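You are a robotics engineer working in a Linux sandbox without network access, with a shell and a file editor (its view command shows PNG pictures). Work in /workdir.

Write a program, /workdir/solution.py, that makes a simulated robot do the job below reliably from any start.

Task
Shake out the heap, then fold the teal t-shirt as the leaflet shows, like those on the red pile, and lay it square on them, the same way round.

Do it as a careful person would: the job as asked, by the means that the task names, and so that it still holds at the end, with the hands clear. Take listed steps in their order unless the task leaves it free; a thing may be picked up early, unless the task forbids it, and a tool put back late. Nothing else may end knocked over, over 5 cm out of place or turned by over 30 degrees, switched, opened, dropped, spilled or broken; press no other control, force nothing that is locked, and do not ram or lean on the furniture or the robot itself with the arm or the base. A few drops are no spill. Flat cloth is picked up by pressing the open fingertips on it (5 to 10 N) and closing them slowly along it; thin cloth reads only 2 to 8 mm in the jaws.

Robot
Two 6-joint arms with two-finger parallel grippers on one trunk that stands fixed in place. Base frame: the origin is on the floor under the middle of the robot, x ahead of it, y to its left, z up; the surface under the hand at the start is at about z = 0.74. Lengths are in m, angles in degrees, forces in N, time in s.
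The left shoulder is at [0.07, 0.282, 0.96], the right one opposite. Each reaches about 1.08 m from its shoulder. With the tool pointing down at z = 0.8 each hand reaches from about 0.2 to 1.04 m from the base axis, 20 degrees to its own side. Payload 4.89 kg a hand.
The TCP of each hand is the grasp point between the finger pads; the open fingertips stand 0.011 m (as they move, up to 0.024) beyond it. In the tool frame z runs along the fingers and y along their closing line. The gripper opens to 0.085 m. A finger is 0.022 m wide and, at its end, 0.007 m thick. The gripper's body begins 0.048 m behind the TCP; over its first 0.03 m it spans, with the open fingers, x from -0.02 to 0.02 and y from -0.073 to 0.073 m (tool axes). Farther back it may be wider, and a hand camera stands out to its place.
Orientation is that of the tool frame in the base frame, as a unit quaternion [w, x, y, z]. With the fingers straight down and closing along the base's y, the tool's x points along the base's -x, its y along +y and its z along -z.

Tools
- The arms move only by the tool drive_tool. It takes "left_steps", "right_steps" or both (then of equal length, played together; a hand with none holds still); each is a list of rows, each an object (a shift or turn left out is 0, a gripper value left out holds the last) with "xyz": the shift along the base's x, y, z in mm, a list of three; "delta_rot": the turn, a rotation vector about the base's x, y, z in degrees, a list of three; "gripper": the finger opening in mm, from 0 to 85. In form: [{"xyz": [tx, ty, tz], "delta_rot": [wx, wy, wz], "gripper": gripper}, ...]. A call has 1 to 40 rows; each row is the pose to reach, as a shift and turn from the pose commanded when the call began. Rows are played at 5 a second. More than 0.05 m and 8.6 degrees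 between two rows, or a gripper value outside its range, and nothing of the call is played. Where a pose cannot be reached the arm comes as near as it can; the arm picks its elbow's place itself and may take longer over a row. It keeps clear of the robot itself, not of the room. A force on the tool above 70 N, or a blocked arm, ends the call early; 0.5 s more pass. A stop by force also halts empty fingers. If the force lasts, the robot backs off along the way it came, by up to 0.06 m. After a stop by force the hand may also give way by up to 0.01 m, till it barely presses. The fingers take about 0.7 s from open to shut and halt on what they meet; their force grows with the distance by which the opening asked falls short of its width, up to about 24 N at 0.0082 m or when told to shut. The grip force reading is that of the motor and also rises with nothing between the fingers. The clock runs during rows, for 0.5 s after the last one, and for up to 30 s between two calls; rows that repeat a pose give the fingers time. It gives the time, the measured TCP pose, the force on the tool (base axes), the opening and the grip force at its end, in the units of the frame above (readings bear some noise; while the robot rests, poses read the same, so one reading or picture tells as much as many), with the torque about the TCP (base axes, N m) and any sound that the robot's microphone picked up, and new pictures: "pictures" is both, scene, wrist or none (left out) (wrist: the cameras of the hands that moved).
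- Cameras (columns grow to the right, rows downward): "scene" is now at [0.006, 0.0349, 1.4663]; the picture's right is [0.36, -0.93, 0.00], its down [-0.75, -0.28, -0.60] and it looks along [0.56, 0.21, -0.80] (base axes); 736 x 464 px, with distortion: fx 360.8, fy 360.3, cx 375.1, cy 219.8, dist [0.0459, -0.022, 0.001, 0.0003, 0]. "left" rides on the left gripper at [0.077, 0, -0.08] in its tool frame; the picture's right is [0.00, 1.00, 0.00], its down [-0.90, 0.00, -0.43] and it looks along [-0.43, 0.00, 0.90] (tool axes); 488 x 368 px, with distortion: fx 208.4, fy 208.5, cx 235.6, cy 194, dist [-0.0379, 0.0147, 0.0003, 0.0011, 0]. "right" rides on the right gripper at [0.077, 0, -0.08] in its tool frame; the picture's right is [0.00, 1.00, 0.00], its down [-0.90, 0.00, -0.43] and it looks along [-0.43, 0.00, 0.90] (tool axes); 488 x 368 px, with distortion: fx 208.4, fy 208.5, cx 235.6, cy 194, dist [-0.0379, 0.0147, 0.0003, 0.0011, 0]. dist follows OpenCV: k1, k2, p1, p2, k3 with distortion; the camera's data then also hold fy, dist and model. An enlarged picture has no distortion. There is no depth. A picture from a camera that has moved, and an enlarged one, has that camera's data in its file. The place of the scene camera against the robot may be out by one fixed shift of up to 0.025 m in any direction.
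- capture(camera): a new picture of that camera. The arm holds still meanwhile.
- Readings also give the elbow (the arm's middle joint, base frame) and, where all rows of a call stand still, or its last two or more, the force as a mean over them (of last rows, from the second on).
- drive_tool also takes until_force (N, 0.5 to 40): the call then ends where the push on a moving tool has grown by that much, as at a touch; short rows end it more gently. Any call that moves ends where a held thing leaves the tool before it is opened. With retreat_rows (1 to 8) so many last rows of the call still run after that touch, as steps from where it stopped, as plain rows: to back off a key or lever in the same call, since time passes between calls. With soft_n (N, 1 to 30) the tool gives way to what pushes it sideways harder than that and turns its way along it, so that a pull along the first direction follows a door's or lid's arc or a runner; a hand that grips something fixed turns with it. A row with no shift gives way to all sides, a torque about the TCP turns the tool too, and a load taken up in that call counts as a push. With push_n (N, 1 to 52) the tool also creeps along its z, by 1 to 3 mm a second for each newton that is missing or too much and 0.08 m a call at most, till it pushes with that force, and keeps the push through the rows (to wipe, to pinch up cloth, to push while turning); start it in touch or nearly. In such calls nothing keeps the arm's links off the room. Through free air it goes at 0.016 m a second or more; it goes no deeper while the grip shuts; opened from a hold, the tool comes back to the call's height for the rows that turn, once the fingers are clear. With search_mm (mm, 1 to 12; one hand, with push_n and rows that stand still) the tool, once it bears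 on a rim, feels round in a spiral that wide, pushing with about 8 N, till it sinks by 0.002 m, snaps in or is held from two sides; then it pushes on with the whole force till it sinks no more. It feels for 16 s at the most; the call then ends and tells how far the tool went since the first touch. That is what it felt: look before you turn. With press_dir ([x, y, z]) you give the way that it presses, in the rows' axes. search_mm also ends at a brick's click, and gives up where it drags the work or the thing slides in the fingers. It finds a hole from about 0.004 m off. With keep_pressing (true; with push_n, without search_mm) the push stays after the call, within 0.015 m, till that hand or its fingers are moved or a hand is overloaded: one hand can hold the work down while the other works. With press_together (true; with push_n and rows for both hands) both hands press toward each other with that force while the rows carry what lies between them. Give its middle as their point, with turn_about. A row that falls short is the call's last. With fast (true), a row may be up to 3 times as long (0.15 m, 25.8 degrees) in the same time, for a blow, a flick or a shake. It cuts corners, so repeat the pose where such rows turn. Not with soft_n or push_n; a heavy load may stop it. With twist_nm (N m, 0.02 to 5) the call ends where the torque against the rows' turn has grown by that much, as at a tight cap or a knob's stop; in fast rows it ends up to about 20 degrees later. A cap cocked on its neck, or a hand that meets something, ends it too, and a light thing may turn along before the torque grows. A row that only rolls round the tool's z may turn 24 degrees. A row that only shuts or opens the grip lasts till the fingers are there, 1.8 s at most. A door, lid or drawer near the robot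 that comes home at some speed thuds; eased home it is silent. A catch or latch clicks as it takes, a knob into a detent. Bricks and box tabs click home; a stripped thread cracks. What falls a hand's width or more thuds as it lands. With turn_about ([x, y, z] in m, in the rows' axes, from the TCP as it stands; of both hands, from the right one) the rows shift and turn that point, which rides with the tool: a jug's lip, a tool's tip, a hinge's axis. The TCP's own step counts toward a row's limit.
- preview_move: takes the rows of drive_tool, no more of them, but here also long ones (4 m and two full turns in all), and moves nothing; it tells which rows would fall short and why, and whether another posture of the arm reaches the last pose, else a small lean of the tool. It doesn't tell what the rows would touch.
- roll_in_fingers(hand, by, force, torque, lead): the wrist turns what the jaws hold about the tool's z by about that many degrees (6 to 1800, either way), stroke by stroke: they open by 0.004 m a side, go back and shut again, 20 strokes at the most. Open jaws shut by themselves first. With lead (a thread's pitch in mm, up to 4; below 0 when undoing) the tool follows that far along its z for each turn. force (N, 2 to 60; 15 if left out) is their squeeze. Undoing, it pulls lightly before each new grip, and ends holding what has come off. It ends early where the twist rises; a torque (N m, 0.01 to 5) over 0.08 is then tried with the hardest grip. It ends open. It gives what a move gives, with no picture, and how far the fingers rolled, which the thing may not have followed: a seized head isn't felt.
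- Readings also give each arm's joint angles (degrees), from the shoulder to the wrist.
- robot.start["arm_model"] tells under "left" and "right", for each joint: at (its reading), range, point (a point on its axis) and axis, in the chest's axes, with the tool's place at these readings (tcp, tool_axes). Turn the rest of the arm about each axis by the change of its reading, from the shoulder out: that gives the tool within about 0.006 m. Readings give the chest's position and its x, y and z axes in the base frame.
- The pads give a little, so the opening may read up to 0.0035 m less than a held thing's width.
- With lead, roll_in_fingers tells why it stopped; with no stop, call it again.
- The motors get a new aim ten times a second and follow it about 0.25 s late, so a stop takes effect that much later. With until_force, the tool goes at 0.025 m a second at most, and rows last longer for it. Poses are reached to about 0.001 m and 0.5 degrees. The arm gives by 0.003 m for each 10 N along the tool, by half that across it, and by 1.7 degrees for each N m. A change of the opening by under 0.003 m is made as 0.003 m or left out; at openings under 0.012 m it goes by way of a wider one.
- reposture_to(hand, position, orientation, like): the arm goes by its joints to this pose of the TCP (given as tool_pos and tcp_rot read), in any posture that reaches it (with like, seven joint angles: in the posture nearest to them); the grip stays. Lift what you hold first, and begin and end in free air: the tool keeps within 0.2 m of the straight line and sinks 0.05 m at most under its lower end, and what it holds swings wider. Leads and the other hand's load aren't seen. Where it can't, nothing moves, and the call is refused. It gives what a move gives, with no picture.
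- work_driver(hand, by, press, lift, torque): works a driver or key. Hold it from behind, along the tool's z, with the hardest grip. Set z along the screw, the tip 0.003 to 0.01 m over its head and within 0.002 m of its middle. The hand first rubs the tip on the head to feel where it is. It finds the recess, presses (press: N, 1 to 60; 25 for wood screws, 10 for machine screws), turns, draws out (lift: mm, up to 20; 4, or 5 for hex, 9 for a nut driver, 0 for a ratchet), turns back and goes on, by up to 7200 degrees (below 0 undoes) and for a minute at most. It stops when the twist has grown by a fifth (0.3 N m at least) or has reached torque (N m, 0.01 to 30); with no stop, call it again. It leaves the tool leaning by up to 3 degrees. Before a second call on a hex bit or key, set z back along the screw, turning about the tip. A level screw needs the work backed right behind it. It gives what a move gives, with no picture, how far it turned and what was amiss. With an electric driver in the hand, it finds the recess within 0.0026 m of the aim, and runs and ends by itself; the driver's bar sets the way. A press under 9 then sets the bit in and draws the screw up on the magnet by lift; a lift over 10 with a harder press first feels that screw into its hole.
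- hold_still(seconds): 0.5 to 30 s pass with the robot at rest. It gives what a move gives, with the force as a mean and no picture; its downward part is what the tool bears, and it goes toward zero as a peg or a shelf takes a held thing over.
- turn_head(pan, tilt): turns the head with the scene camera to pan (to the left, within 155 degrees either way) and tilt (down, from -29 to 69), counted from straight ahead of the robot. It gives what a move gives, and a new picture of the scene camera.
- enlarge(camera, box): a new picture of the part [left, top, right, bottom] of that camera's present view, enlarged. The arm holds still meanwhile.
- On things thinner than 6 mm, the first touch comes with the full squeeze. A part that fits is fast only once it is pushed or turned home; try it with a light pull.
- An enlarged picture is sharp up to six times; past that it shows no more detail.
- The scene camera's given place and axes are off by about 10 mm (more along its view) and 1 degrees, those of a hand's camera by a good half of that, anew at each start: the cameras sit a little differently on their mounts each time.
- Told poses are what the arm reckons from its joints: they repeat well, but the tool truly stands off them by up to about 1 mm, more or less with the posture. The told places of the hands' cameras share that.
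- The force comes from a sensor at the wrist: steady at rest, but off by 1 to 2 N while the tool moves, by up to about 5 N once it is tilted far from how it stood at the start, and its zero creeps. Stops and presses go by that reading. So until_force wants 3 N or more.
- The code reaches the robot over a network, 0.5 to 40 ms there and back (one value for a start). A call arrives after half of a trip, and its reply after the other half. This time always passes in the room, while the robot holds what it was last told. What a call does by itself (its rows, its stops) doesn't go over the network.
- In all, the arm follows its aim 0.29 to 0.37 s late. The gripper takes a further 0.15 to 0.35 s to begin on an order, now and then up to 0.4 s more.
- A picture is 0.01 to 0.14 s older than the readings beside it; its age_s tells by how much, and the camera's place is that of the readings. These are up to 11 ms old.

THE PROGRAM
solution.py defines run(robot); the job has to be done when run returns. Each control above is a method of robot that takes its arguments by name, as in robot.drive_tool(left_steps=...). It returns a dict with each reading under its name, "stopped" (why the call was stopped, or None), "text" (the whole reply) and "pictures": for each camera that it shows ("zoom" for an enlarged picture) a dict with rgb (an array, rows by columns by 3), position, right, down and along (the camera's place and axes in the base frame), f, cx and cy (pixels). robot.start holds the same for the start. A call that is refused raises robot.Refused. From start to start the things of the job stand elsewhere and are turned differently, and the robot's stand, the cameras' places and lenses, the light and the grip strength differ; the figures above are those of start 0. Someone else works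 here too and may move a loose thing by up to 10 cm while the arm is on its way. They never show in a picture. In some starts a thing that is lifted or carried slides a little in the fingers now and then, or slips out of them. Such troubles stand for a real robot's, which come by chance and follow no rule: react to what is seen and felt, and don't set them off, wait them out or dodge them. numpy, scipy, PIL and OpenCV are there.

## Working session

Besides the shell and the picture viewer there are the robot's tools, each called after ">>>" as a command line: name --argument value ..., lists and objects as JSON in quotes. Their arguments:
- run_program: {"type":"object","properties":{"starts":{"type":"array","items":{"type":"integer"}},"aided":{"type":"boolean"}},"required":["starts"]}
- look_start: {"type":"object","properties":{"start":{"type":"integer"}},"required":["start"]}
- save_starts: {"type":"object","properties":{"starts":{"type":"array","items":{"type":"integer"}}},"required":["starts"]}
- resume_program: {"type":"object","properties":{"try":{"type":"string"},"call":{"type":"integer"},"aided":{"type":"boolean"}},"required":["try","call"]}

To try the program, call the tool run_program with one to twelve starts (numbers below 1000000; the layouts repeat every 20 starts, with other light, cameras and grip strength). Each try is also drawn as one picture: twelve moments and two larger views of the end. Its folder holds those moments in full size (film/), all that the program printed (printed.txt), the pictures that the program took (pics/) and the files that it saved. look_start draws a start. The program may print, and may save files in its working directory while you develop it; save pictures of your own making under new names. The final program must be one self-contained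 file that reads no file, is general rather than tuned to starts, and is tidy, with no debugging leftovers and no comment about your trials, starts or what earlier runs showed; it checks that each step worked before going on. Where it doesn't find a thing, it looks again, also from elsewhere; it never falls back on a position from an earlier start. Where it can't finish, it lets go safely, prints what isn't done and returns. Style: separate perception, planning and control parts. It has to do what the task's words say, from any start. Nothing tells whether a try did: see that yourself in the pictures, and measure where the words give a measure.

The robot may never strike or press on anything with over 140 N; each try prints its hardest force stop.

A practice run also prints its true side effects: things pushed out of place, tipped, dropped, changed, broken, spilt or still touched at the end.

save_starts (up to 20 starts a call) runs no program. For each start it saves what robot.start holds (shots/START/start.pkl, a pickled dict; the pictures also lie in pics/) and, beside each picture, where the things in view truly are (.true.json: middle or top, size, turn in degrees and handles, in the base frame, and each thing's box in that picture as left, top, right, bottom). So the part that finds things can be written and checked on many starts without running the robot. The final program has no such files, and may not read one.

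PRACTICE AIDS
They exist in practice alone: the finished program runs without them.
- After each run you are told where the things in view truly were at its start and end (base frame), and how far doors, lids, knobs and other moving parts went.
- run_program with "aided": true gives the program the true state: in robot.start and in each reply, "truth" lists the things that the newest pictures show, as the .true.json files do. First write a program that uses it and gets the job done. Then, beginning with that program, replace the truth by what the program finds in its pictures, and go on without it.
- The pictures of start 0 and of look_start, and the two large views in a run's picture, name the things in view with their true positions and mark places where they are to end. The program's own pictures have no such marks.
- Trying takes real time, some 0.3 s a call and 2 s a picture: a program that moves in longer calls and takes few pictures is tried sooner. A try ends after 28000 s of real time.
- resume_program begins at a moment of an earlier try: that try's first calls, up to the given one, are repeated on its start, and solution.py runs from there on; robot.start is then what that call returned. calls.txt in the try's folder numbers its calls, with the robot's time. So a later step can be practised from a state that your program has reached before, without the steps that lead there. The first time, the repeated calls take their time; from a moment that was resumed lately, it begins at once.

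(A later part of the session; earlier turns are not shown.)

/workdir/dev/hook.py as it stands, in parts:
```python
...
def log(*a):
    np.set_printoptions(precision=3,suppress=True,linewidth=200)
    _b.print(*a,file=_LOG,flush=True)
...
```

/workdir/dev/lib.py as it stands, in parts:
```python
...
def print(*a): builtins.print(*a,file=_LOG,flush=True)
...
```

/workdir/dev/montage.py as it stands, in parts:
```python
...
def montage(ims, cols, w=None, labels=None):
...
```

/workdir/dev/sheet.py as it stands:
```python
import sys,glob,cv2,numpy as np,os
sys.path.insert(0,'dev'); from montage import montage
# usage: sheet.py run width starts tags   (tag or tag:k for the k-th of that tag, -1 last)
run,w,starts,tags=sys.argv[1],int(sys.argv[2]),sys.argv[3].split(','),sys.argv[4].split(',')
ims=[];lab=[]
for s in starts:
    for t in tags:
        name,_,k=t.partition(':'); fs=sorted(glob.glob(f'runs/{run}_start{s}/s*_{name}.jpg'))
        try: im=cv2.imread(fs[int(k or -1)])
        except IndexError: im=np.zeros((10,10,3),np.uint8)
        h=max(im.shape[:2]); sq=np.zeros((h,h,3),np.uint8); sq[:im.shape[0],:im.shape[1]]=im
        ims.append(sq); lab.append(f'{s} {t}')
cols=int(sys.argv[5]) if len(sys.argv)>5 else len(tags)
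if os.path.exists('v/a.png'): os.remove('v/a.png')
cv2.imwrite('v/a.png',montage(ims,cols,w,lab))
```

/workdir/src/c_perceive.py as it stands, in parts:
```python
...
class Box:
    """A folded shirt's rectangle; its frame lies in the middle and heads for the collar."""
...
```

View /workdir/v/a.png

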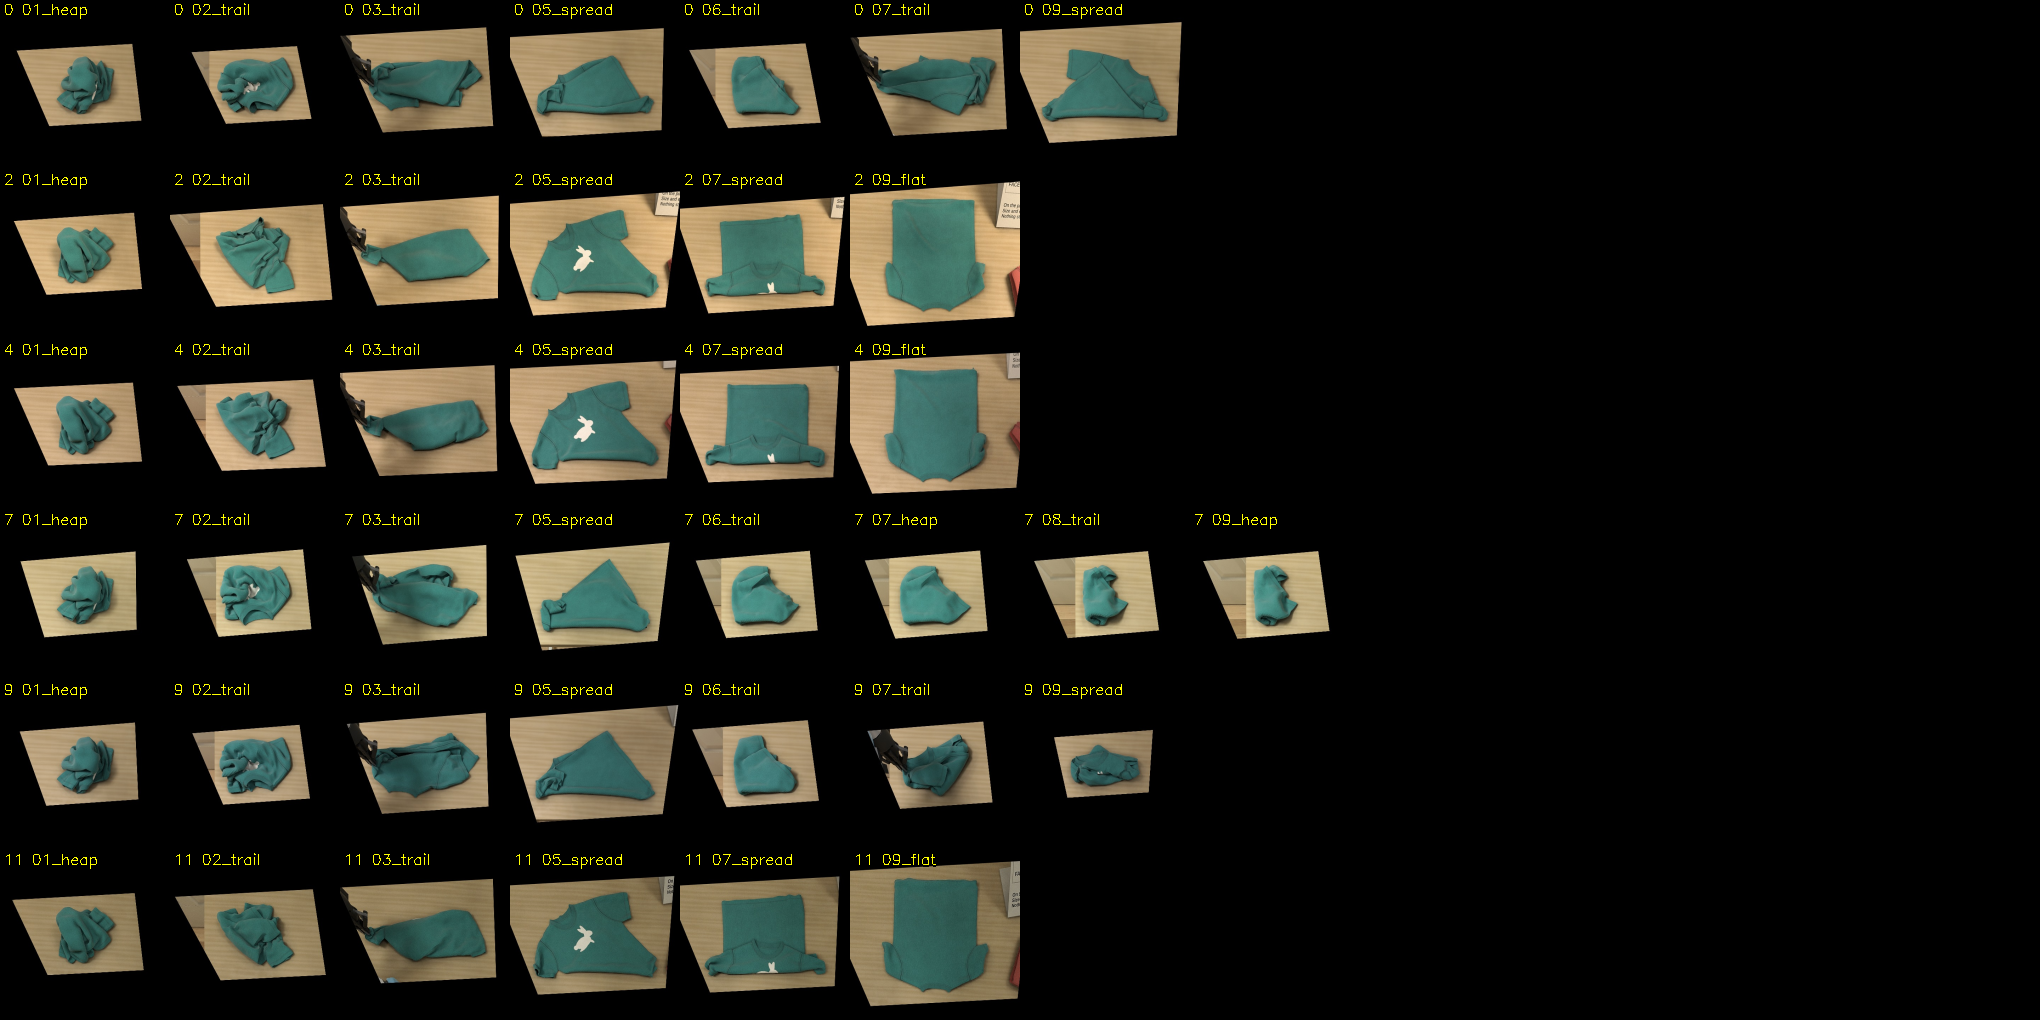

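```bash
cd /workdir && python - <<'E'
import sys,glob,cv2,numpy as np
sys.path.insert(0,'dev'); from montage import montage
fs=[f'runs/009_start{s}/{n}.jpg' for s,n in((2,'s08_curtain'),(2,'s09_flat'),(4,'s08_curtain'),(4,'s09_flat'),(11,'s09_flat'),(0,'s04_curtain'),(0,'s05_spread'),(7,'s04_curtain'),(7,'s05_spread'),(9,'s05_spread'))]
cv2.imwrite('v/a.png',montage([cv2.imread(f) for f in fs],5,400,[f[14:-4] for f in fs]))
E
grep -E "^>|area|span|ready|enlarge TRUE" runs/009_start2/log.txt | cut -c1-190 | head -40; grep -E "area|span" runs/009_start0/log.txt runs/009_start7/log.txt runs/009_start9/log.txt | cut -c1-100; grep -A12 "> lay_by_hem" runs/009_start2/log.txt | head -14 | cut -c1-250
```

```text
> survey
  #4 enlarge TRUE [[0.332, 0.265, 0.741], [0.404, 0.274, 0.741], [0.46, 0.171, 0.741], [0.356, 0.346, 0.741]] [0.495, 0.247, 0.745] top 0.851 open 0.2 box [[0.31, 0.32, 0.744], [0.459, 0.152
  #5 enlarge TRUE [[0.332, 0.265, 0.741], [0.404, 0.274, 0.741], [0.46, 0.171, 0.741], [0.356, 0.346, 0.741]] [0.495, 0.247, 0.745] top 0.851 open 0.2 box [[0.31, 0.32, 0.744], [0.459, 0.152
  #8 enlarge TRUE [[0.332, 0.265, 0.741], [0.404, 0.274, 0.741], [0.46, 0.171, 0.741], [0.356, 0.346, 0.741]] [0.495, 0.247, 0.745] top 0.851 open 0.2 box [[0.31, 0.32, 0.744], [0.459, 0.152
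  #9 enlarge TRUE [[0.332, 0.265, 0.741], [0.404, 0.274, 0.741], [0.46, 0.171, 0.741], [0.356, 0.346, 0.741]] [0.495, 0.247, 0.745] top 0.851 open 0.2 box [[0.31, 0.32, 0.744], [0.459, 0.152
  #12 enlarge TRUE [[0.332, 0.265, 0.741], [0.404, 0.274, 0.741], [0.46, 0.171, 0.741], [0.356, 0.346, 0.741]] [0.495, 0.247, 0.745] top 0.851 open 0.2 box [[0.31, 0.32, 0.744], [0.459, 0.15
  #13 enlarge TRUE [[0.332, 0.265, 0.741], [0.404, 0.274, 0.741], [0.46, 0.171, 0.741], [0.356, 0.346, 0.741]] [0.495, 0.247, 0.745] top 0.851 open 0.2 box [[0.31, 0.32, 0.744], [0.459, 0.15
> look
  #17 enlarge TRUE [[0.332, 0.265, 0.741], [0.404, 0.274, 0.741], [0.46, 0.171, 0.741], [0.356, 0.346, 0.741]] [0.495, 0.247, 0.745] top 0.851 open 0.2 box [[0.31, 0.32, 0.744], [0.459, 0.15
  area 0.034 [0.418 0.264] print 0.000
> is_ready
  ready False misfit 0.1575 cover 0.216 Frame(origin=array([0.219, 0.349]), angle=-19.45301641181762)
> find_two_ends
> look
  #29 enlarge TRUE [[0.436, 0.238, 0.756], [0.43, 0.316, 0.746], [0.552, 0.292, 0.762], [0.31, 0.182, 0.745]] [0.522, 0.229, 0.742] top 0.796 open 0.35 box [[0.294, 0.333, 0.754], [0.299, 0.
  area 0.054 [0.426 0.333] print 0.000
> look
  #37 enlarge TRUE [[0.432, 0.2, 0.742], [0.427, -0.056, 0.746], [0.43, -0.007, 0.741], [0.451, 0.406, 0.774]] [0.434, 0.204, 0.761] top 0.78 open 0.42 box [[0.416, 0.421, 0.767], [0.427, -0
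  area 0.062 [0.444 0.197] print 0.000
> lay_by_corners
> hang 0.5640000000000001 0.34 0.53 0
  span 0.47374559690170953
  #46 enlarge TRUE [[0.519, 0.03, 0.97], [0.563, -0.185, 1.143], [0.592, -0.065, 0.862], [0.566, 0.287, 1.151]] [0.569, 0.18, 0.931] top 1.163 open 0.26 box [[0.539, 0.307, 1.154], [0.534, -
> look
  #52 enlarge TRUE [[0.486, 0.017, 0.741], [0.356, -0.189, 0.742], [0.654, -0.047, 0.749], [0.331, 0.288, 0.765]] [0.56, 0.188, 0.742] top 0.765 open 0.72 box [[0.314, 0.279, 0.742], [0.324,
  area 0.105 [0.482 0.051] print 0.035
> is_ready
  ready False misfit 0.1032 cover 0.665 Frame(origin=array([0.705, 0.063]), angle=179.1735981715324)
> lay_by_corners
> hang 0.5640000000000001 0.34 0.53 0
  span 0.43145406713458573
  #61 enlarge TRUE [[0.545, 0.231, 0.859], [0.543, -0.061, 0.838], [0.566, -0.155, 1.144], [0.579, 0.289, 1.145]] [0.602, 0.068, 1.065] top 1.162 open 0.23 box [[0.535, 0.293, 1.131], [0.541
> look
  #67 enlarge TRUE [[0.616, 0.246, 0.747], [0.647, -0.062, 0.749], [0.366, -0.158, 0.754], [0.377, 0.295, 0.753]] [0.452, 0.069, 0.746] top 0.771 open 0.68 box [[0.333, 0.292, 0.747], [0.336
  area 0.099 [0.492 0.073] print 0.000
> is_ready
  ready False misfit 0.1137 cover 0.626 Frame(origin=array([0.676, 0.088]), angle=-177.83948052404034)
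> lay_by_hem
> hang 0.51 0.428 0.30000000000000004 90
  span 0.2740669797052508
runs/009_start0/log.txt:  area 0.031 [0.466 0.312] print 0.011
runs/009_start0/log.txt:  area 0.048 [0.503 0.415] print 0.019
runs/009_start0/log.txt:  area 0.063 [0.505 0.303] print 0.000
runs/009_start0/log.txt:  span 0.4334012657092545
runs/009_start0/log.txt:  area 0.064 [0.445 0.186] print 0.000
runs/009_start0/log.txt:  area 0.040 [0.508 0.4  ] print 0.000
runs/009_start0/log.txt:  area 0.065 [0.494 0.29 ] print 0.000
runs/009_start0/log.txt:  span 0.4417045742090689
runs/009_start0/log.txt:  area 0.083 [0.479 0.184] print 0.000
runs/009_start7/log.txt:  area 0.031 [0.516 0.161] print 0.007
runs/009_start7/log.txt:  area 0.048 [0.526 0.294] print 0.018
runs/009_start7/log.txt:  area 0.064 [0.537 0.193] print 0.001
runs/009_start7/log.txt:  span 0.3905047854479527
runs/009_start7/log.txt:  area 0.069 [0.488 0.05 ] print 0.000
runs/009_start7/log.txt:  area 0.040 [0.551 0.275] print 0.000
runs/009_start7/log.txt:  area 0.042 [0.551 0.267] print 0.000
runs/009_start7/log.txt:  area 0.026 [0.548 0.33 ] print 0.003
runs/009_start7/log.txt:  area 0.027 [0.547 0.333] print 0.002
runs/009_start9/log.txt:  area 0.031 [0.466 0.21 ] print 0.006
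runs/009_start9/log.txt:  area 0.046 [0.495 0.335] print 0.011
runs/009_start9/log.txt:  area 0.066 [0.504 0.234] print 0.001
runs/009_start9/log.txt:  span 0.4362979834066534
runs/009_start9/log.txt:  area 0.070 [0.459 0.058] print 0.001
runs/009_start9/log.txt:  area 0.038 [0.518 0.329] print 0.000
runs/009_start9/log.txt:  area 0.036 [0.526 0.315] print 0.008
runs/009_start9/log.txt:  span 0.22474050913584653
runs/009_start9/log.txt:  area 0.029 [0.386 0.047] print 0.005
> lay_by_hem
  #68 drive t=101.6 r=1093 l[0.597, 0.23, 0.844] F[-0.1, 0.2, 0.6] o30.0 g0.0 r[0.622, -0.05, 0.843] F[-0.6, -0.4, 0.8] o30.4 g0.0
  #69 drive t=102.9 r=1098 l[0.598, 0.23, 0.769] F[-0.4, -0.2, 0.1] o30.0 g0.0 r[0.622, -0.048, 0.77] F[-0.8, -0.1, 0.9] o30.4 g0.0
  #70 drive t=109.0 r=1188 l[0.598, 0.229, 0.766] F[0.4, 0.4, 7.1] o3.2 g9.2 r[0.622, -0.048, 0.766] F[0.9, -0.6, 6.2] o3.6 g25.2
> hang 0.51 0.428 0.30000000000000004 90
  #71 drive t=110.0 r=1208 l[0.597, 0.23, 0.842] F[-1.2, 0.2, 0.4] o3.2 g9.1 r[0.622, -0.049, 0.842] F[-0.7, -0.2, 0.5] o3.6 g24.8
  #72 drive t=112.3 r=1246 l[0.51, 0.192, 1.262] F[-0.3, 0.0, -0.5] o3.2 g8.7 r[0.511, -0.059, 1.262] F[0.6, 0.1, -0.3] o3.6 g24.6
  #73 drive t=113.8 r=1259 l[0.51, 0.211, 1.262] F[-0.6, 0.6, -0.4] o3.2 g9.1 r[0.51, -0.078, 1.262] F[-0.7, 0.4, 0.1] o3.6 g24.8
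  #74 drive t=114.8 r=1268 l[0.51, 0.204, 1.262] F[0.1, 0.3, 0.0] o3.2 g8.7 r[0.51, -0.07, 1.263] F[-0.2, -0.5, 0.5] o3.6 g25.0
  #75 drive t=116.7 r=1293 l[0.51, 0.204, 1.262] F[-0.5, 1.2, 0.0] o3.2 g9.5 r[0.51, -0.07, 1.263] F[-1.0, -0.5, 0.5] o3.6 g24.9
  span 0.2740669797052508
  #76 enlarge TRUE [[0.511, 0.219, 1.236], [0.522, -0.086, 1.23], [0.522, -0.093, 0.904], [0.53, 0.208, 0.908]] [0.511, 0.059, 0.841] top 1.251 open 0.12 box [[0.474, 0.233, 0.891], [0.48, -0.123, 0.906], [0.539, -0.098, 0.988], [0.534, 0.231, 0.98]]
  #77 enlarge TRUE [[0.511, 0.219, 1.236], [0.522, -0.086, 1.23], [0.524, -0.091, 0.904], [0.533, 0.206, 0.908]] [0.511, 0.059, 0.841] top 1.251 open 0.11 box [[0.477, 0.232, 0.891], [0.483, -0.124, 0.905], [0.54, -0.096, 0.989], [0.537, 0.231, 0.98]
--
```

View /workdir/v/a.png

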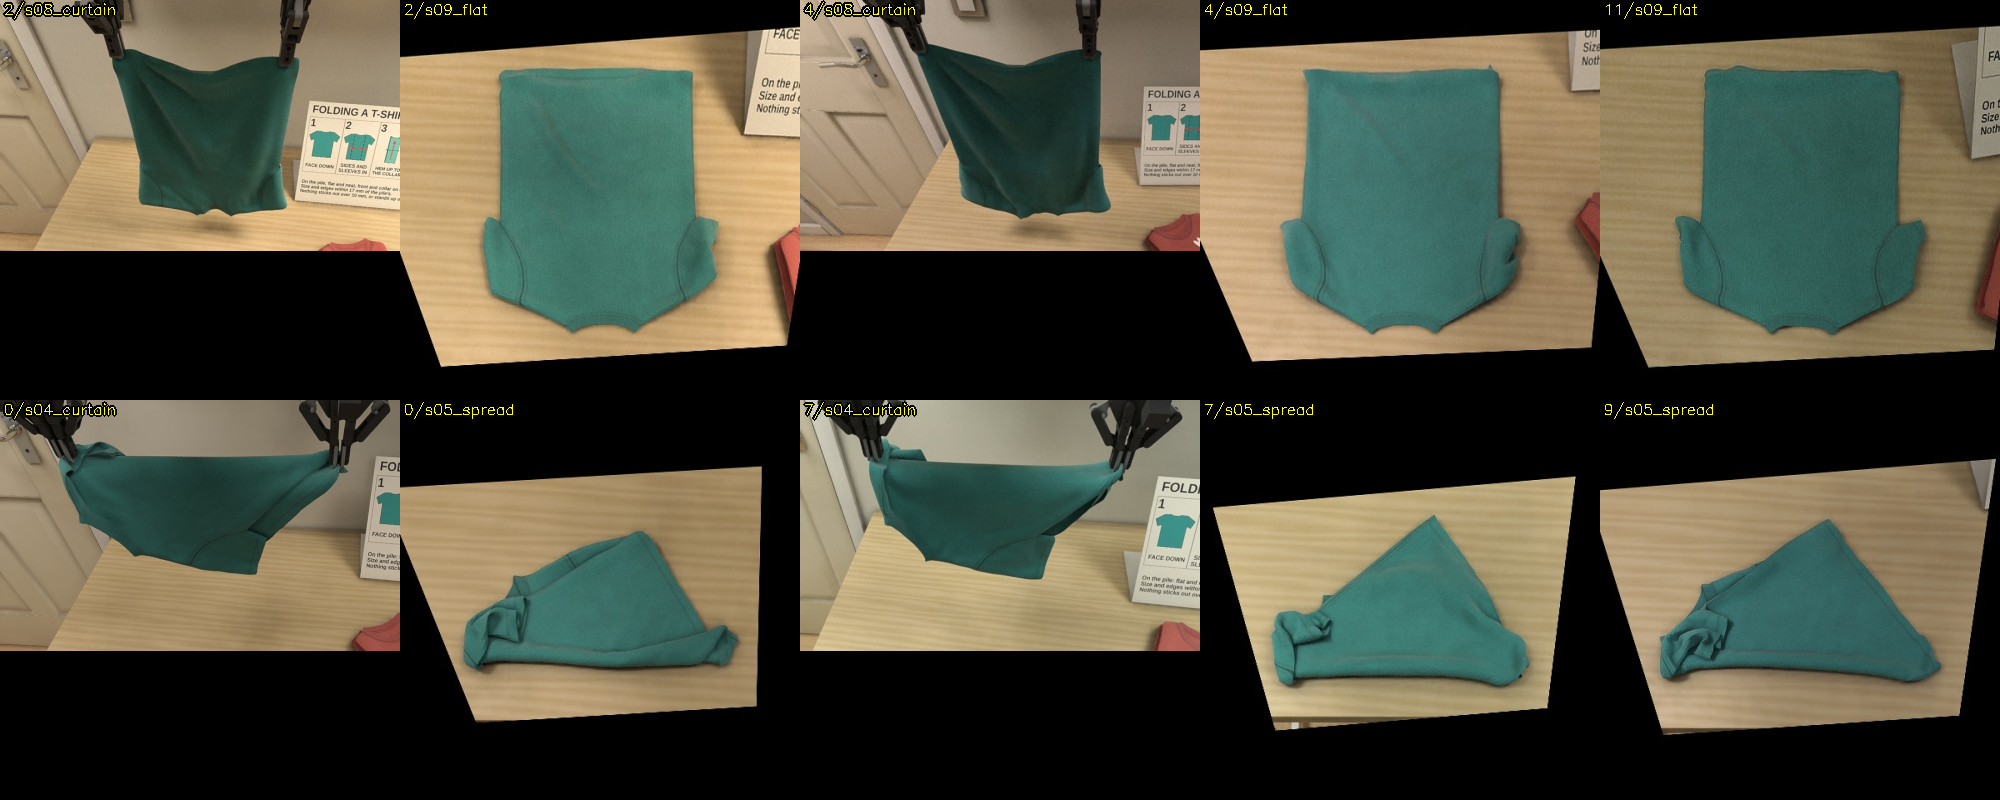

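```bash
cd /workdir && cat > dev/rep.py <<'E'
import sys,re,ast,glob,numpy as np
run=sys.argv[1]
for s in sys.argv[2].split(','):
    L=open(f'runs/{run}_start{s}/log.txt').read().split('\n'); out=[]; last=None; stage=''
    for l in L:
        m=re.search(r'TRUE (\[\[.*?\]\]) (\[.*?\]) top (\S+) open (\S+) box (.*)',l)
        if m: last=(np.array(ast.literal_eval(m[1])),np.array(ast.literal_eval(m[2])),float(m[3]),float(m[4]),np.array(ast.literal_eval(m[5])))
        if l.startswith('> '): stage=l[2:]
        def T():
            b=last[4][:,:2]; d=np.linalg.norm(b-np.roll(b,1,0),axis=1); d=sorted([(d[0]+d[2])/2,(d[1]+d[3])/2])
            return 'true %.3fx%.3f top %.3f'%(d[1],d[0],last[2])
        f=[float(x) for x in re.findall(r'(?:length|width)=np.float64\(([^)]*)\)',l)]
        if l.strip().startswith('Box('): out.append('pk %.3fx%.3f'%tuple(f)+(' '+T() if last else ''))
        if l.strip().startswith('[Box(') and len(f)==4: out.append('wr %.3fx%.3f'%((f[0]+f[2])/2,(f[1]+f[3])/2)+(' '+T() if last and last[2]>0.79 else ''))
        if l.startswith('!!'): out.append(l[:90])
    print(s,L[0][:150]); print('   ',' | '.join(out))
E
python dev/rep.py 009 3,5,10,12,13,16; grep -A14 "> scoop_up" runs/009_start10/log.txt | cut -c1-200; tail -22 runs/009_start10/log.txt | cut -c1-220 | head -9; python dev/sheet.py 009 500 10,5 pile,end,endhead 3
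```

```text
3 3 {'ATTEMPTS': 1, 'cap': 230}
    pk 0.216x0.190 true 0.202x0.184 top 0.772 | pk 0.236x0.190 true 0.200x0.184 top 0.771 | wr 0.205x0.169 | pk 0.236x0.191 true 0.200x0.184 top 0.771
5 5 {'ATTEMPTS': 1, 'cap': 230, 'SCOOP_OPENING': 0.04, 'SCOOP_DEPTH': 0.025, 'CUFF_STROKE': (0.014, 0.011)}
    pk 0.213x0.189 true 0.198x0.185 top 0.778 | pk 0.227x0.189 true 0.201x0.184 top 0.773 | wr 0.216x0.177 | pk 0.227x0.189 true 0.201x0.184 top 0.773 | wr 0.186x0.191 true 0.183x0.174 top 0.830 | !! inspect the shirt lies 31 mm off the pile's edges
10 10 {'ATTEMPTS': 1, 'cap': 230, 'SCOOP_LEAN': 55.0, 'SCOOP_OPENING': 0.045, 'CUFF_STROKE': None, 'SCOOP_U': 0.18}
    pk 0.221x0.192 true 0.204x0.181 top 0.774 | pk 0.228x0.192 true 0.200x0.183 top 0.775 | wr 0.217x0.178 | pk 0.229x0.192 true 0.200x0.183 top 0.775 | wr 0.197x0.203 true 0.186x0.178 top 0.831
12 12 {'ATTEMPTS': 1, 'cap': 230, 'SCOOP_OPENING': 0.06, 'SCOOP_DEPTH': 0.015, 'PACKET_SLACK': 0.006, 'LAY_HEIGHT': 0.012}
    pk 0.222x0.189 true 0.201x0.185 top 0.772 | pk 0.235x0.191 true 0.203x0.185 top 0.775 | wr 0.211x0.173 | pk 0.235x0.191 true 0.203x0.185 top 0.775 | wr 0.188x0.190 true 0.188x0.164 top 0.829 | !! inspect the shirt lies 32 mm off the pile's edges
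13 13 {'ATTEMPTS': 1, 'cap': 230, 'SCOOP_LEAN': 55.0, 'SCOOP_OPENING': 0.04, 'SCOOP_DEPTH': 0.018, 'SCOOP_SKEW': 8.0, 'LAY_SKEW': 8.0, 'LAY_ROLL': 100.0,
    pk 0.224x0.191 true 0.203x0.186 top 0.776 | pk 0.234x0.191 true 0.203x0.186 top 0.775 | wr 0.208x0.171 | pk 0.234x0.191 true 0.203x0.186 top 0.775
16 16 {'ATTEMPTS': 1, 'cap': 230, 'SCOOP_U': 0.185, 'SCOOP_DEPTH': 0.03, 'TOUCH_DOWN': 0.0}
    pk 0.215x0.185 true 0.200x0.184 top 0.778 | pk 0.231x0.186 true 0.201x0.184 top 0.774 | wr 0.212x0.174 | pk 0.231x0.186 true 0.201x0.184 top 0.774 | wr 0.195x0.191 true 0.181x0.171 top 0.826
> scoop_up
  #60 drive t=95.5 r=1057 l[0.481, 0.135, 0.836] F[-1.6, -0.6, 2.3] o45.2 g0.0 r[0.501, -0.085, 0.836] F[-0.6, 1.3, -2.3] o45.2 g0.1
  #61 drive t=96.6 r=1059 l[0.482, 0.135, 0.782] F[-1.2, -1.7, 1.8] o45.2 g0.0 r[0.5, -0.084, 0.782] F[-1.1, 1.8, -2.2] o45.2 g0.0
  #62 drive t=97.8 r=1060 l[0.481, 0.136, 0.777] F[-0.7, -1.6, 1.8] o45.2 g0.0 r[0.5, -0.084, 0.776] F[-0.7, 2.1, -0.3] o44.8 g0.0 >> stopped in row 1 (left hand): the force on the tool changed by as 
  #63 drive t=99.4 r=1077 l[0.494, 0.101, 0.777] F[-1.5, -0.4, 1.6] o45.2 g0.0 r[0.507, -0.048, 0.778] F[-1.9, 1.6, -2.5] o45.2 g0.1
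  #64 drive t=101.6 r=1113 l[0.494, 0.101, 0.777] F[-1.4, 0.0, 1.2] o6.8 g21.0 r[0.507, -0.048, 0.778] F[-2.2, 1.4, -2.3] o6.8 g20.7
  #65 drive t=104.4 r=1172 l[0.493, 0.114, 0.777] F[-1.4, -2.6, 1.8] o6.8 g21.2 r[0.509, -0.06, 0.777] F[-0.9, 3.6, -2.2] o6.8 g20.7 >> stopped in row 11 (left hand): the force on the tool changed by 
  #66 drive t=105.4 r=1194 l[0.493, 0.11, 0.777] F[-0.9, -1.2, 1.8] o6.8 g21.3 r[0.508, -0.058, 0.778] F[-0.5, 2.3, -3.0] o6.8 g20.9
   (Frame(origin=array([0.674, 0.042]), angle=np.float64(5.0)), Hold(half=np.float64(0.0652183098753161), depth=np.float64(0.16921977151951834)))
  #67 enlarge TRUE [[0.468, 0.063, 0.751], [0.475, -0.022, 0.753], [0.537, 0.06, 0.757], [0.547, -0.006, 0.75]] [0.467, 0.029, 0.742] top 0.789 open 0.27 box [[0.462, 0.106, 0.778], [0.476, -0.065, 0.
  #68 drive t=108.6 r=1273 l[0.582, 0.119, 1.015] F[-1.5, -1.9, 1.7] o6.8 g20.9 r[0.597, -0.05, 1.015] F[-1.3, 3.2, -1.9] o6.5 g20.3
  #69 drive t=111.7 r=1335 l[0.276, -0.25, 1.001] F[-1.4, -0.8, 2.0] o6.5 g20.8 r[0.263, -0.414, 1.0] F[-0.2, 4.7, -1.7] o6.5 g20.8
  #70 drive t=114.9 r=1398 l[0.428, -0.261, 0.816] F[-2.1, -2.2, 2.0] o6.5 g20.6 r[0.412, -0.429, 0.816] F[-1.3, 4.3, -1.3] o6.5 g21.4
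  #71 drive t=116.2 r=1418 l[0.428, -0.26, 0.816] F[-1.2, 0.8, 2.3] o24.3 g0.1 r[0.413, -0.43, 0.816] F[-1.3, 2.1, -1.9] o25.5 g0.1
  #72 drive t=118.5 r=1439 l[0.443, -0.202, 0.915] F[-1.8, 0.8, 2.1] o24.3 g0.0 r[0.419, -0.49, 0.916] F[-1.3, 1.3, -1.7] o25.5 g0.1
  #64 drive t=101.6 r=1113 l[0.494, 0.101, 0.777] F[-1.4, 0.0, 1.2] o6.8 g21.0 r[0.507, -0.048, 0.778] F[-2.2, 1.4, -2.3] o6.8 g20.7
  #65 drive t=104.4 r=1172 l[0.493, 0.114, 0.777] F[-1.4, -2.6, 1.8] o6.8 g21.2 r[0.509, -0.06, 0.777] F[-0.9, 3.6, -2.2] o6.8 g20.7 >> stopped in row 11 (left hand): the force on the tool changed by as much as was asked
  #66 drive t=105.4 r=1194 l[0.493, 0.11, 0.777] F[-0.9, -1.2, 1.8] o6.8 g21.3 r[0.508, -0.058, 0.778] F[-0.5, 2.3, -3.0] o6.8 g20.9
   (Frame(origin=array([0.674, 0.042]), angle=np.float64(5.0)), Hold(half=np.float64(0.0652183098753161), depth=np.float64(0.16921977151951834)))
  #67 enlarge TRUE [[0.468, 0.063, 0.751], [0.475, -0.022, 0.753], [0.537, 0.06, 0.757], [0.547, -0.006, 0.75]] [0.467, 0.029, 0.742] top 0.789 open 0.27 box [[0.462, 0.106, 0.778], [0.476, -0.065, 0.78], [0.669, -0.054,
  #68 drive t=108.6 r=1273 l[0.582, 0.119, 1.015] F[-1.5, -1.9, 1.7] o6.8 g20.9 r[0.597, -0.05, 1.015] F[-1.3, 3.2, -1.9] o6.5 g20.3
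  #69 drive t=111.7 r=1335 l[0.276, -0.25, 1.001] F[-1.4, -0.8, 2.0] o6.5 g20.8 r[0.263, -0.414, 1.0] F[-0.2, 4.7, -1.7] o6.5 g20.8
  #70 drive t=114.9 r=1398 l[0.428, -0.261, 0.816] F[-2.1, -2.2, 2.0] o6.5 g20.6 r[0.412, -0.429, 0.816] F[-1.3, 4.3, -1.3] o6.5 g21.4
  #71 drive t=116.2 r=1418 l[0.428, -0.26, 0.816] F[-1.2, 0.8, 2.3] o24.3 g0.1 r[0.413, -0.43, 0.816] F[-1.3, 2.1, -1.9] o25.5 g0.1
```

View /workdir/v/a.png

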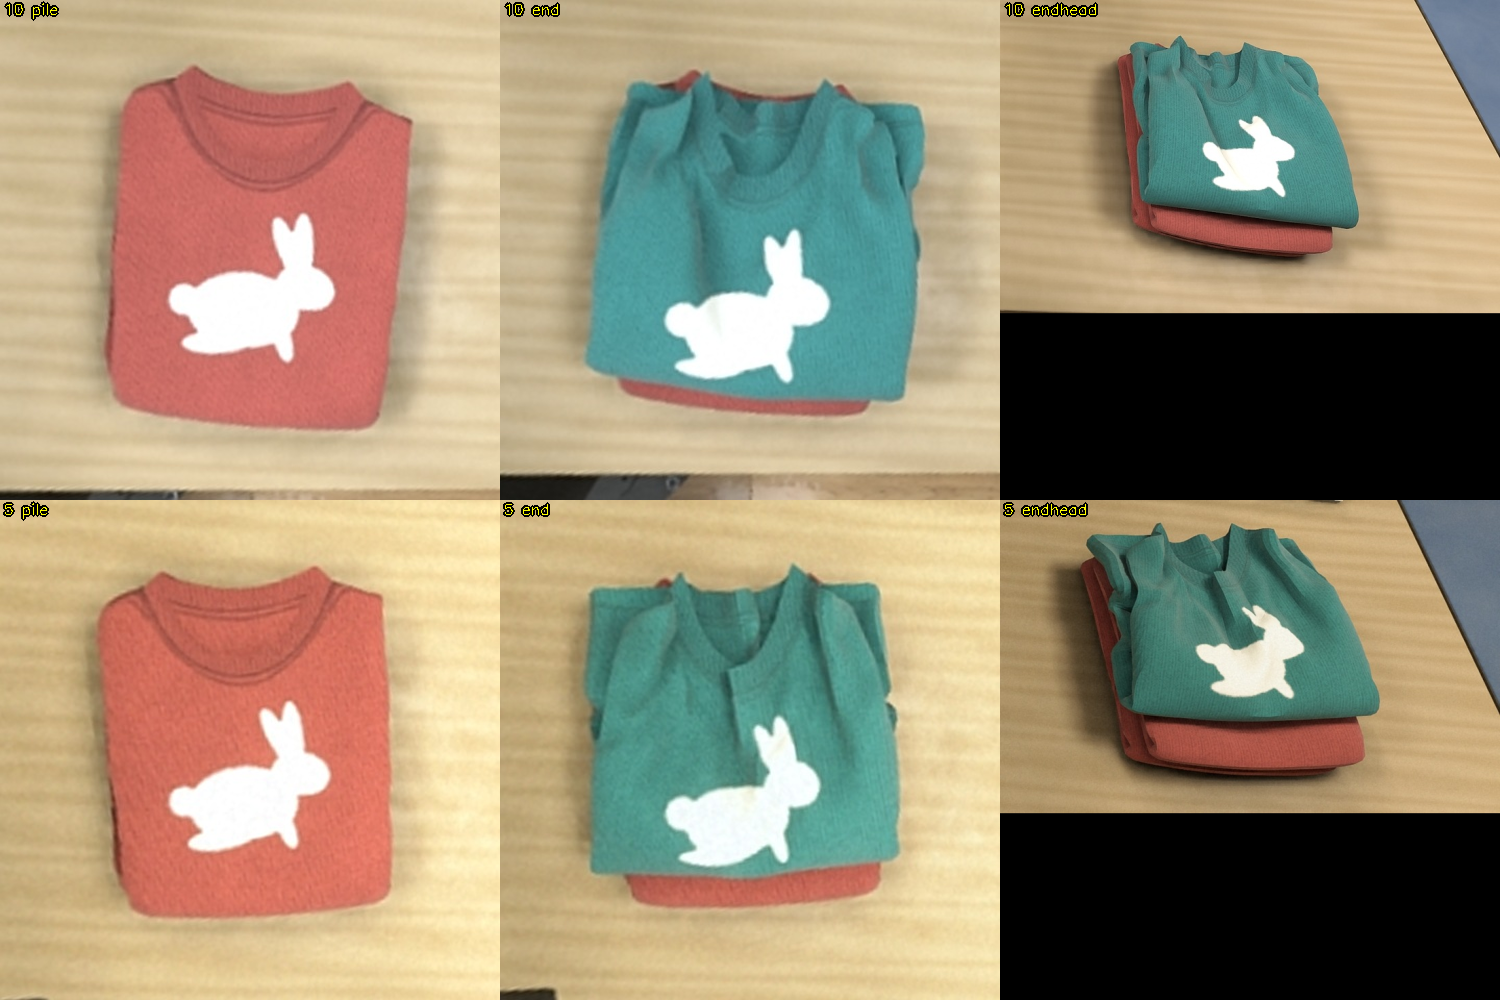

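```bash
cd /workdir && grep -B4 "!! find_two" runs/009_start7/log.txt | cut -c1-170; grep -E "drive" runs/009_start11/log.txt | sed -E 's/F\[[^]]*\]//g; s/ g[0-9.]+//g' | awk '/r\[0\.[6-9]/' | cut -c1-120; grep "  cal" runs/009_start11/log.txt; for s in 3 5 10 12 13 16; do grep -B4 "> scoop_up" runs/009_start$s/log.txt | grep enlarge | cut -c1-16; done; head -5 runs/009_start3/calls.txt; tail -30 runs/009_start3/calls.txt | head -14 | cut -c1-100; python - <<'E'
import re
for s in (0,2,4,7,9,11):
    L=open(f'/workdir/runs/009_start{s}/log.txt').read().split('\n')
    print(s,[ (re.match(r'\s*#(\d+)',L[i-1])[1], l.split()[1]) for i,l in enumerate(L) if l.startswith('  area')])
E
```

```text
  area 0.040 [0.551 0.275] print 0.000
  #65 drive t=95.7 r=1117 l[0.509, 0.172, 0.845] F[0.4, 0.3, 0.6] o36.1 g0.0
  #66 drive t=96.9 r=1125 l[0.509, 0.172, 0.773] F[-0.5, 0.7, 0.5] o36.1 g0.0
  #67 drive t=99.2 r=1154 l[0.509, 0.172, 0.766] F[-1.4, -0.2, 7.8] o0.0 g31.5
!! find_two_ends the shirt was not in the fingers after a pinch
--
  area 0.026 [0.548 0.33 ] print 0.003
  #85 drive t=127.1 r=1479 l[0.51, 0.269, 0.844] F[0.0, -0.1, 0.6] o36.3 g0.0
  #86 drive t=128.3 r=1485 l[0.51, 0.27, 0.774] F[0.0, -0.1, 1.3] o36.3 g0.0
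  #87 drive t=130.6 r=1503 l[0.51, 0.27, 0.766] F[-0.9, 0.7, 6.9] o0.0 g28.1
!! find_two_ends the shirt was not in the fingers after a pinch
  #10 drive t=8.0 r=17 l[0.56, 0.34, 1.145]  o0.0 r[0.606, 0.051, 0.932]  o0.0
  #11 drive t=8.8 r=19 l[0.56, 0.34, 1.145]  o0.0 r[0.606, 0.05, 0.933]  o0.0
  #53 drive t=77.7 r=870 l[0.346, 0.36, 0.844]  o36.4 r[0.625, 0.049, 0.845]  o35.6
  #54 drive t=79.8 r=886 l[0.347, 0.359, 0.768]  o36.4 r[0.624, 0.051, 0.768]  o36.0
  #55 drive t=82.7 r=923 l[0.347, 0.359, 0.767]  o3.6 r[0.624, 0.052, 0.766]  o2.0
  #56 drive t=83.9 r=937 l[0.347, 0.358, 0.845]  o3.6 r[0.624, 0.051, 0.842]  o2.0
  #68 drive t=101.4 r=1099 l[0.599, 0.337, 0.844]  o30.0 r[0.624, 0.059, 0.844]  o30.4
  #69 drive t=102.6 r=1104 l[0.599, 0.337, 0.769]  o30.0 r[0.624, 0.058, 0.769]  o30.4
  #70 drive t=108.7 r=1183 l[0.599, 0.337, 0.767]  o3.6 r[0.624, 0.058, 0.766]  o3.6
  #71 drive t=109.7 r=1199 l[0.599, 0.337, 0.843]  o3.2 r[0.624, 0.058, 0.843]  o3.6
  #78 drive t=121.2 r=1327 l[0.717, 0.307, 0.787]  o3.6 r[0.717, 0.024, 0.786]  o3.6
  #79 drive t=122.6 r=1338 l[0.717, 0.307, 0.786]  o22.4 r[0.718, 0.024, 0.786]  o21.6
  #80 drive t=124.1 r=1341 l[0.762, 0.307, 0.846]  o22.4 r[0.763, 0.023, 0.846]  o21.6
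  #84 drive t=130.1 r=1350 l[0.724, 0.302, 0.844]  o30.4 r[0.722, 0.022, 0.845]  o29.6
  #85 drive t=131.5 r=1355 l[0.724, 0.303, 0.769]  o30.4 r[0.722, 0.023, 0.768]  o29.6
  #86 drive t=137.6 r=1428 l[0.725, 0.303, 0.767]  o4.0 r[0.722, 0.024, 0.766]  o4.0 >> the right forearm leant on somet
  #87 drive t=139.5 r=1449 l[0.725, 0.304, 0.843]  o4.0 r[0.722, 0.024, 0.842]  o4.0
  #94 drive t=153.4 r=1562 l[0.718, 0.303, 0.786]  o4.0 r[0.718, 0.028, 0.787]  o4.0
  cal [ 10.502   3.452 -25.023  -8.136  -8.491  -3.872] Table(near=np.float64(0.20400000000000013), far=np.float64(0.8960000000000007), left=np.float64(0.6000000000000014), width=1.2) pile left -0.11965056171983446 leaflet left -0.08399999999999919
  #61 enlarge TR
  #61 enlarge TR
  #59 enlarge TR
  #61 enlarge TR
  #61 enlarge TR
  #61 enlarge TR
1 1.2 s turn_head
2 3.3 s drive_tool
3 4.2 s drive_tool
4 4.2 s enlarge
5 4.3 s enlarge
47 70.1 s enlarge
48 72.2 s drive_tool
49 73.5 s drive_tool
50 79.4 s drive_tool
51 80.5 s drive_tool
52 82.8 s drive_tool
53 82.8 s capture
54 82.9 s enlarge
55 84.9 s drive_tool
56 84.9 s capture
57 87.6 s drive_tool
58 87.6 s capture
59 89.7 s drive_tool
60 89.7 s capture
0 [('17', '0.031'), ('29', '0.048'), ('37', '0.063'), ('52', '0.064'), ('64', '0.040'), ('72', '0.065'), ('87', '0.083')]
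2 [('17', '0.034'), ('29', '0.054'), ('37', '0.062'), ('52', '0.105'), ('67', '0.099'), ('83', '0.136')]
4 [('17', '0.036'), ('29', '0.050'), ('37', '0.056'), ('52', '0.103'), ('67', '0.104'), ('83', '0.135')]
7 [('17', '0.031'), ('29', '0.048'), ('37', '0.064'), ('52', '0.069'), ('64', '0.040'), ('72', '0.042'), ('84', '0.026'), ('92', '0.027')]
9 [('17', '0.031'), ('29', '0.046'), ('37', '0.066'), ('52', '0.070'), ('64', '0.038'), ('72', '0.036'), ('87', '0.029')]
11 [('17', '0.035'), ('29', '0.044'), ('37', '0.059'), ('52', '0.104'), ('67', '0.099'), ('83', '0.140')]
```

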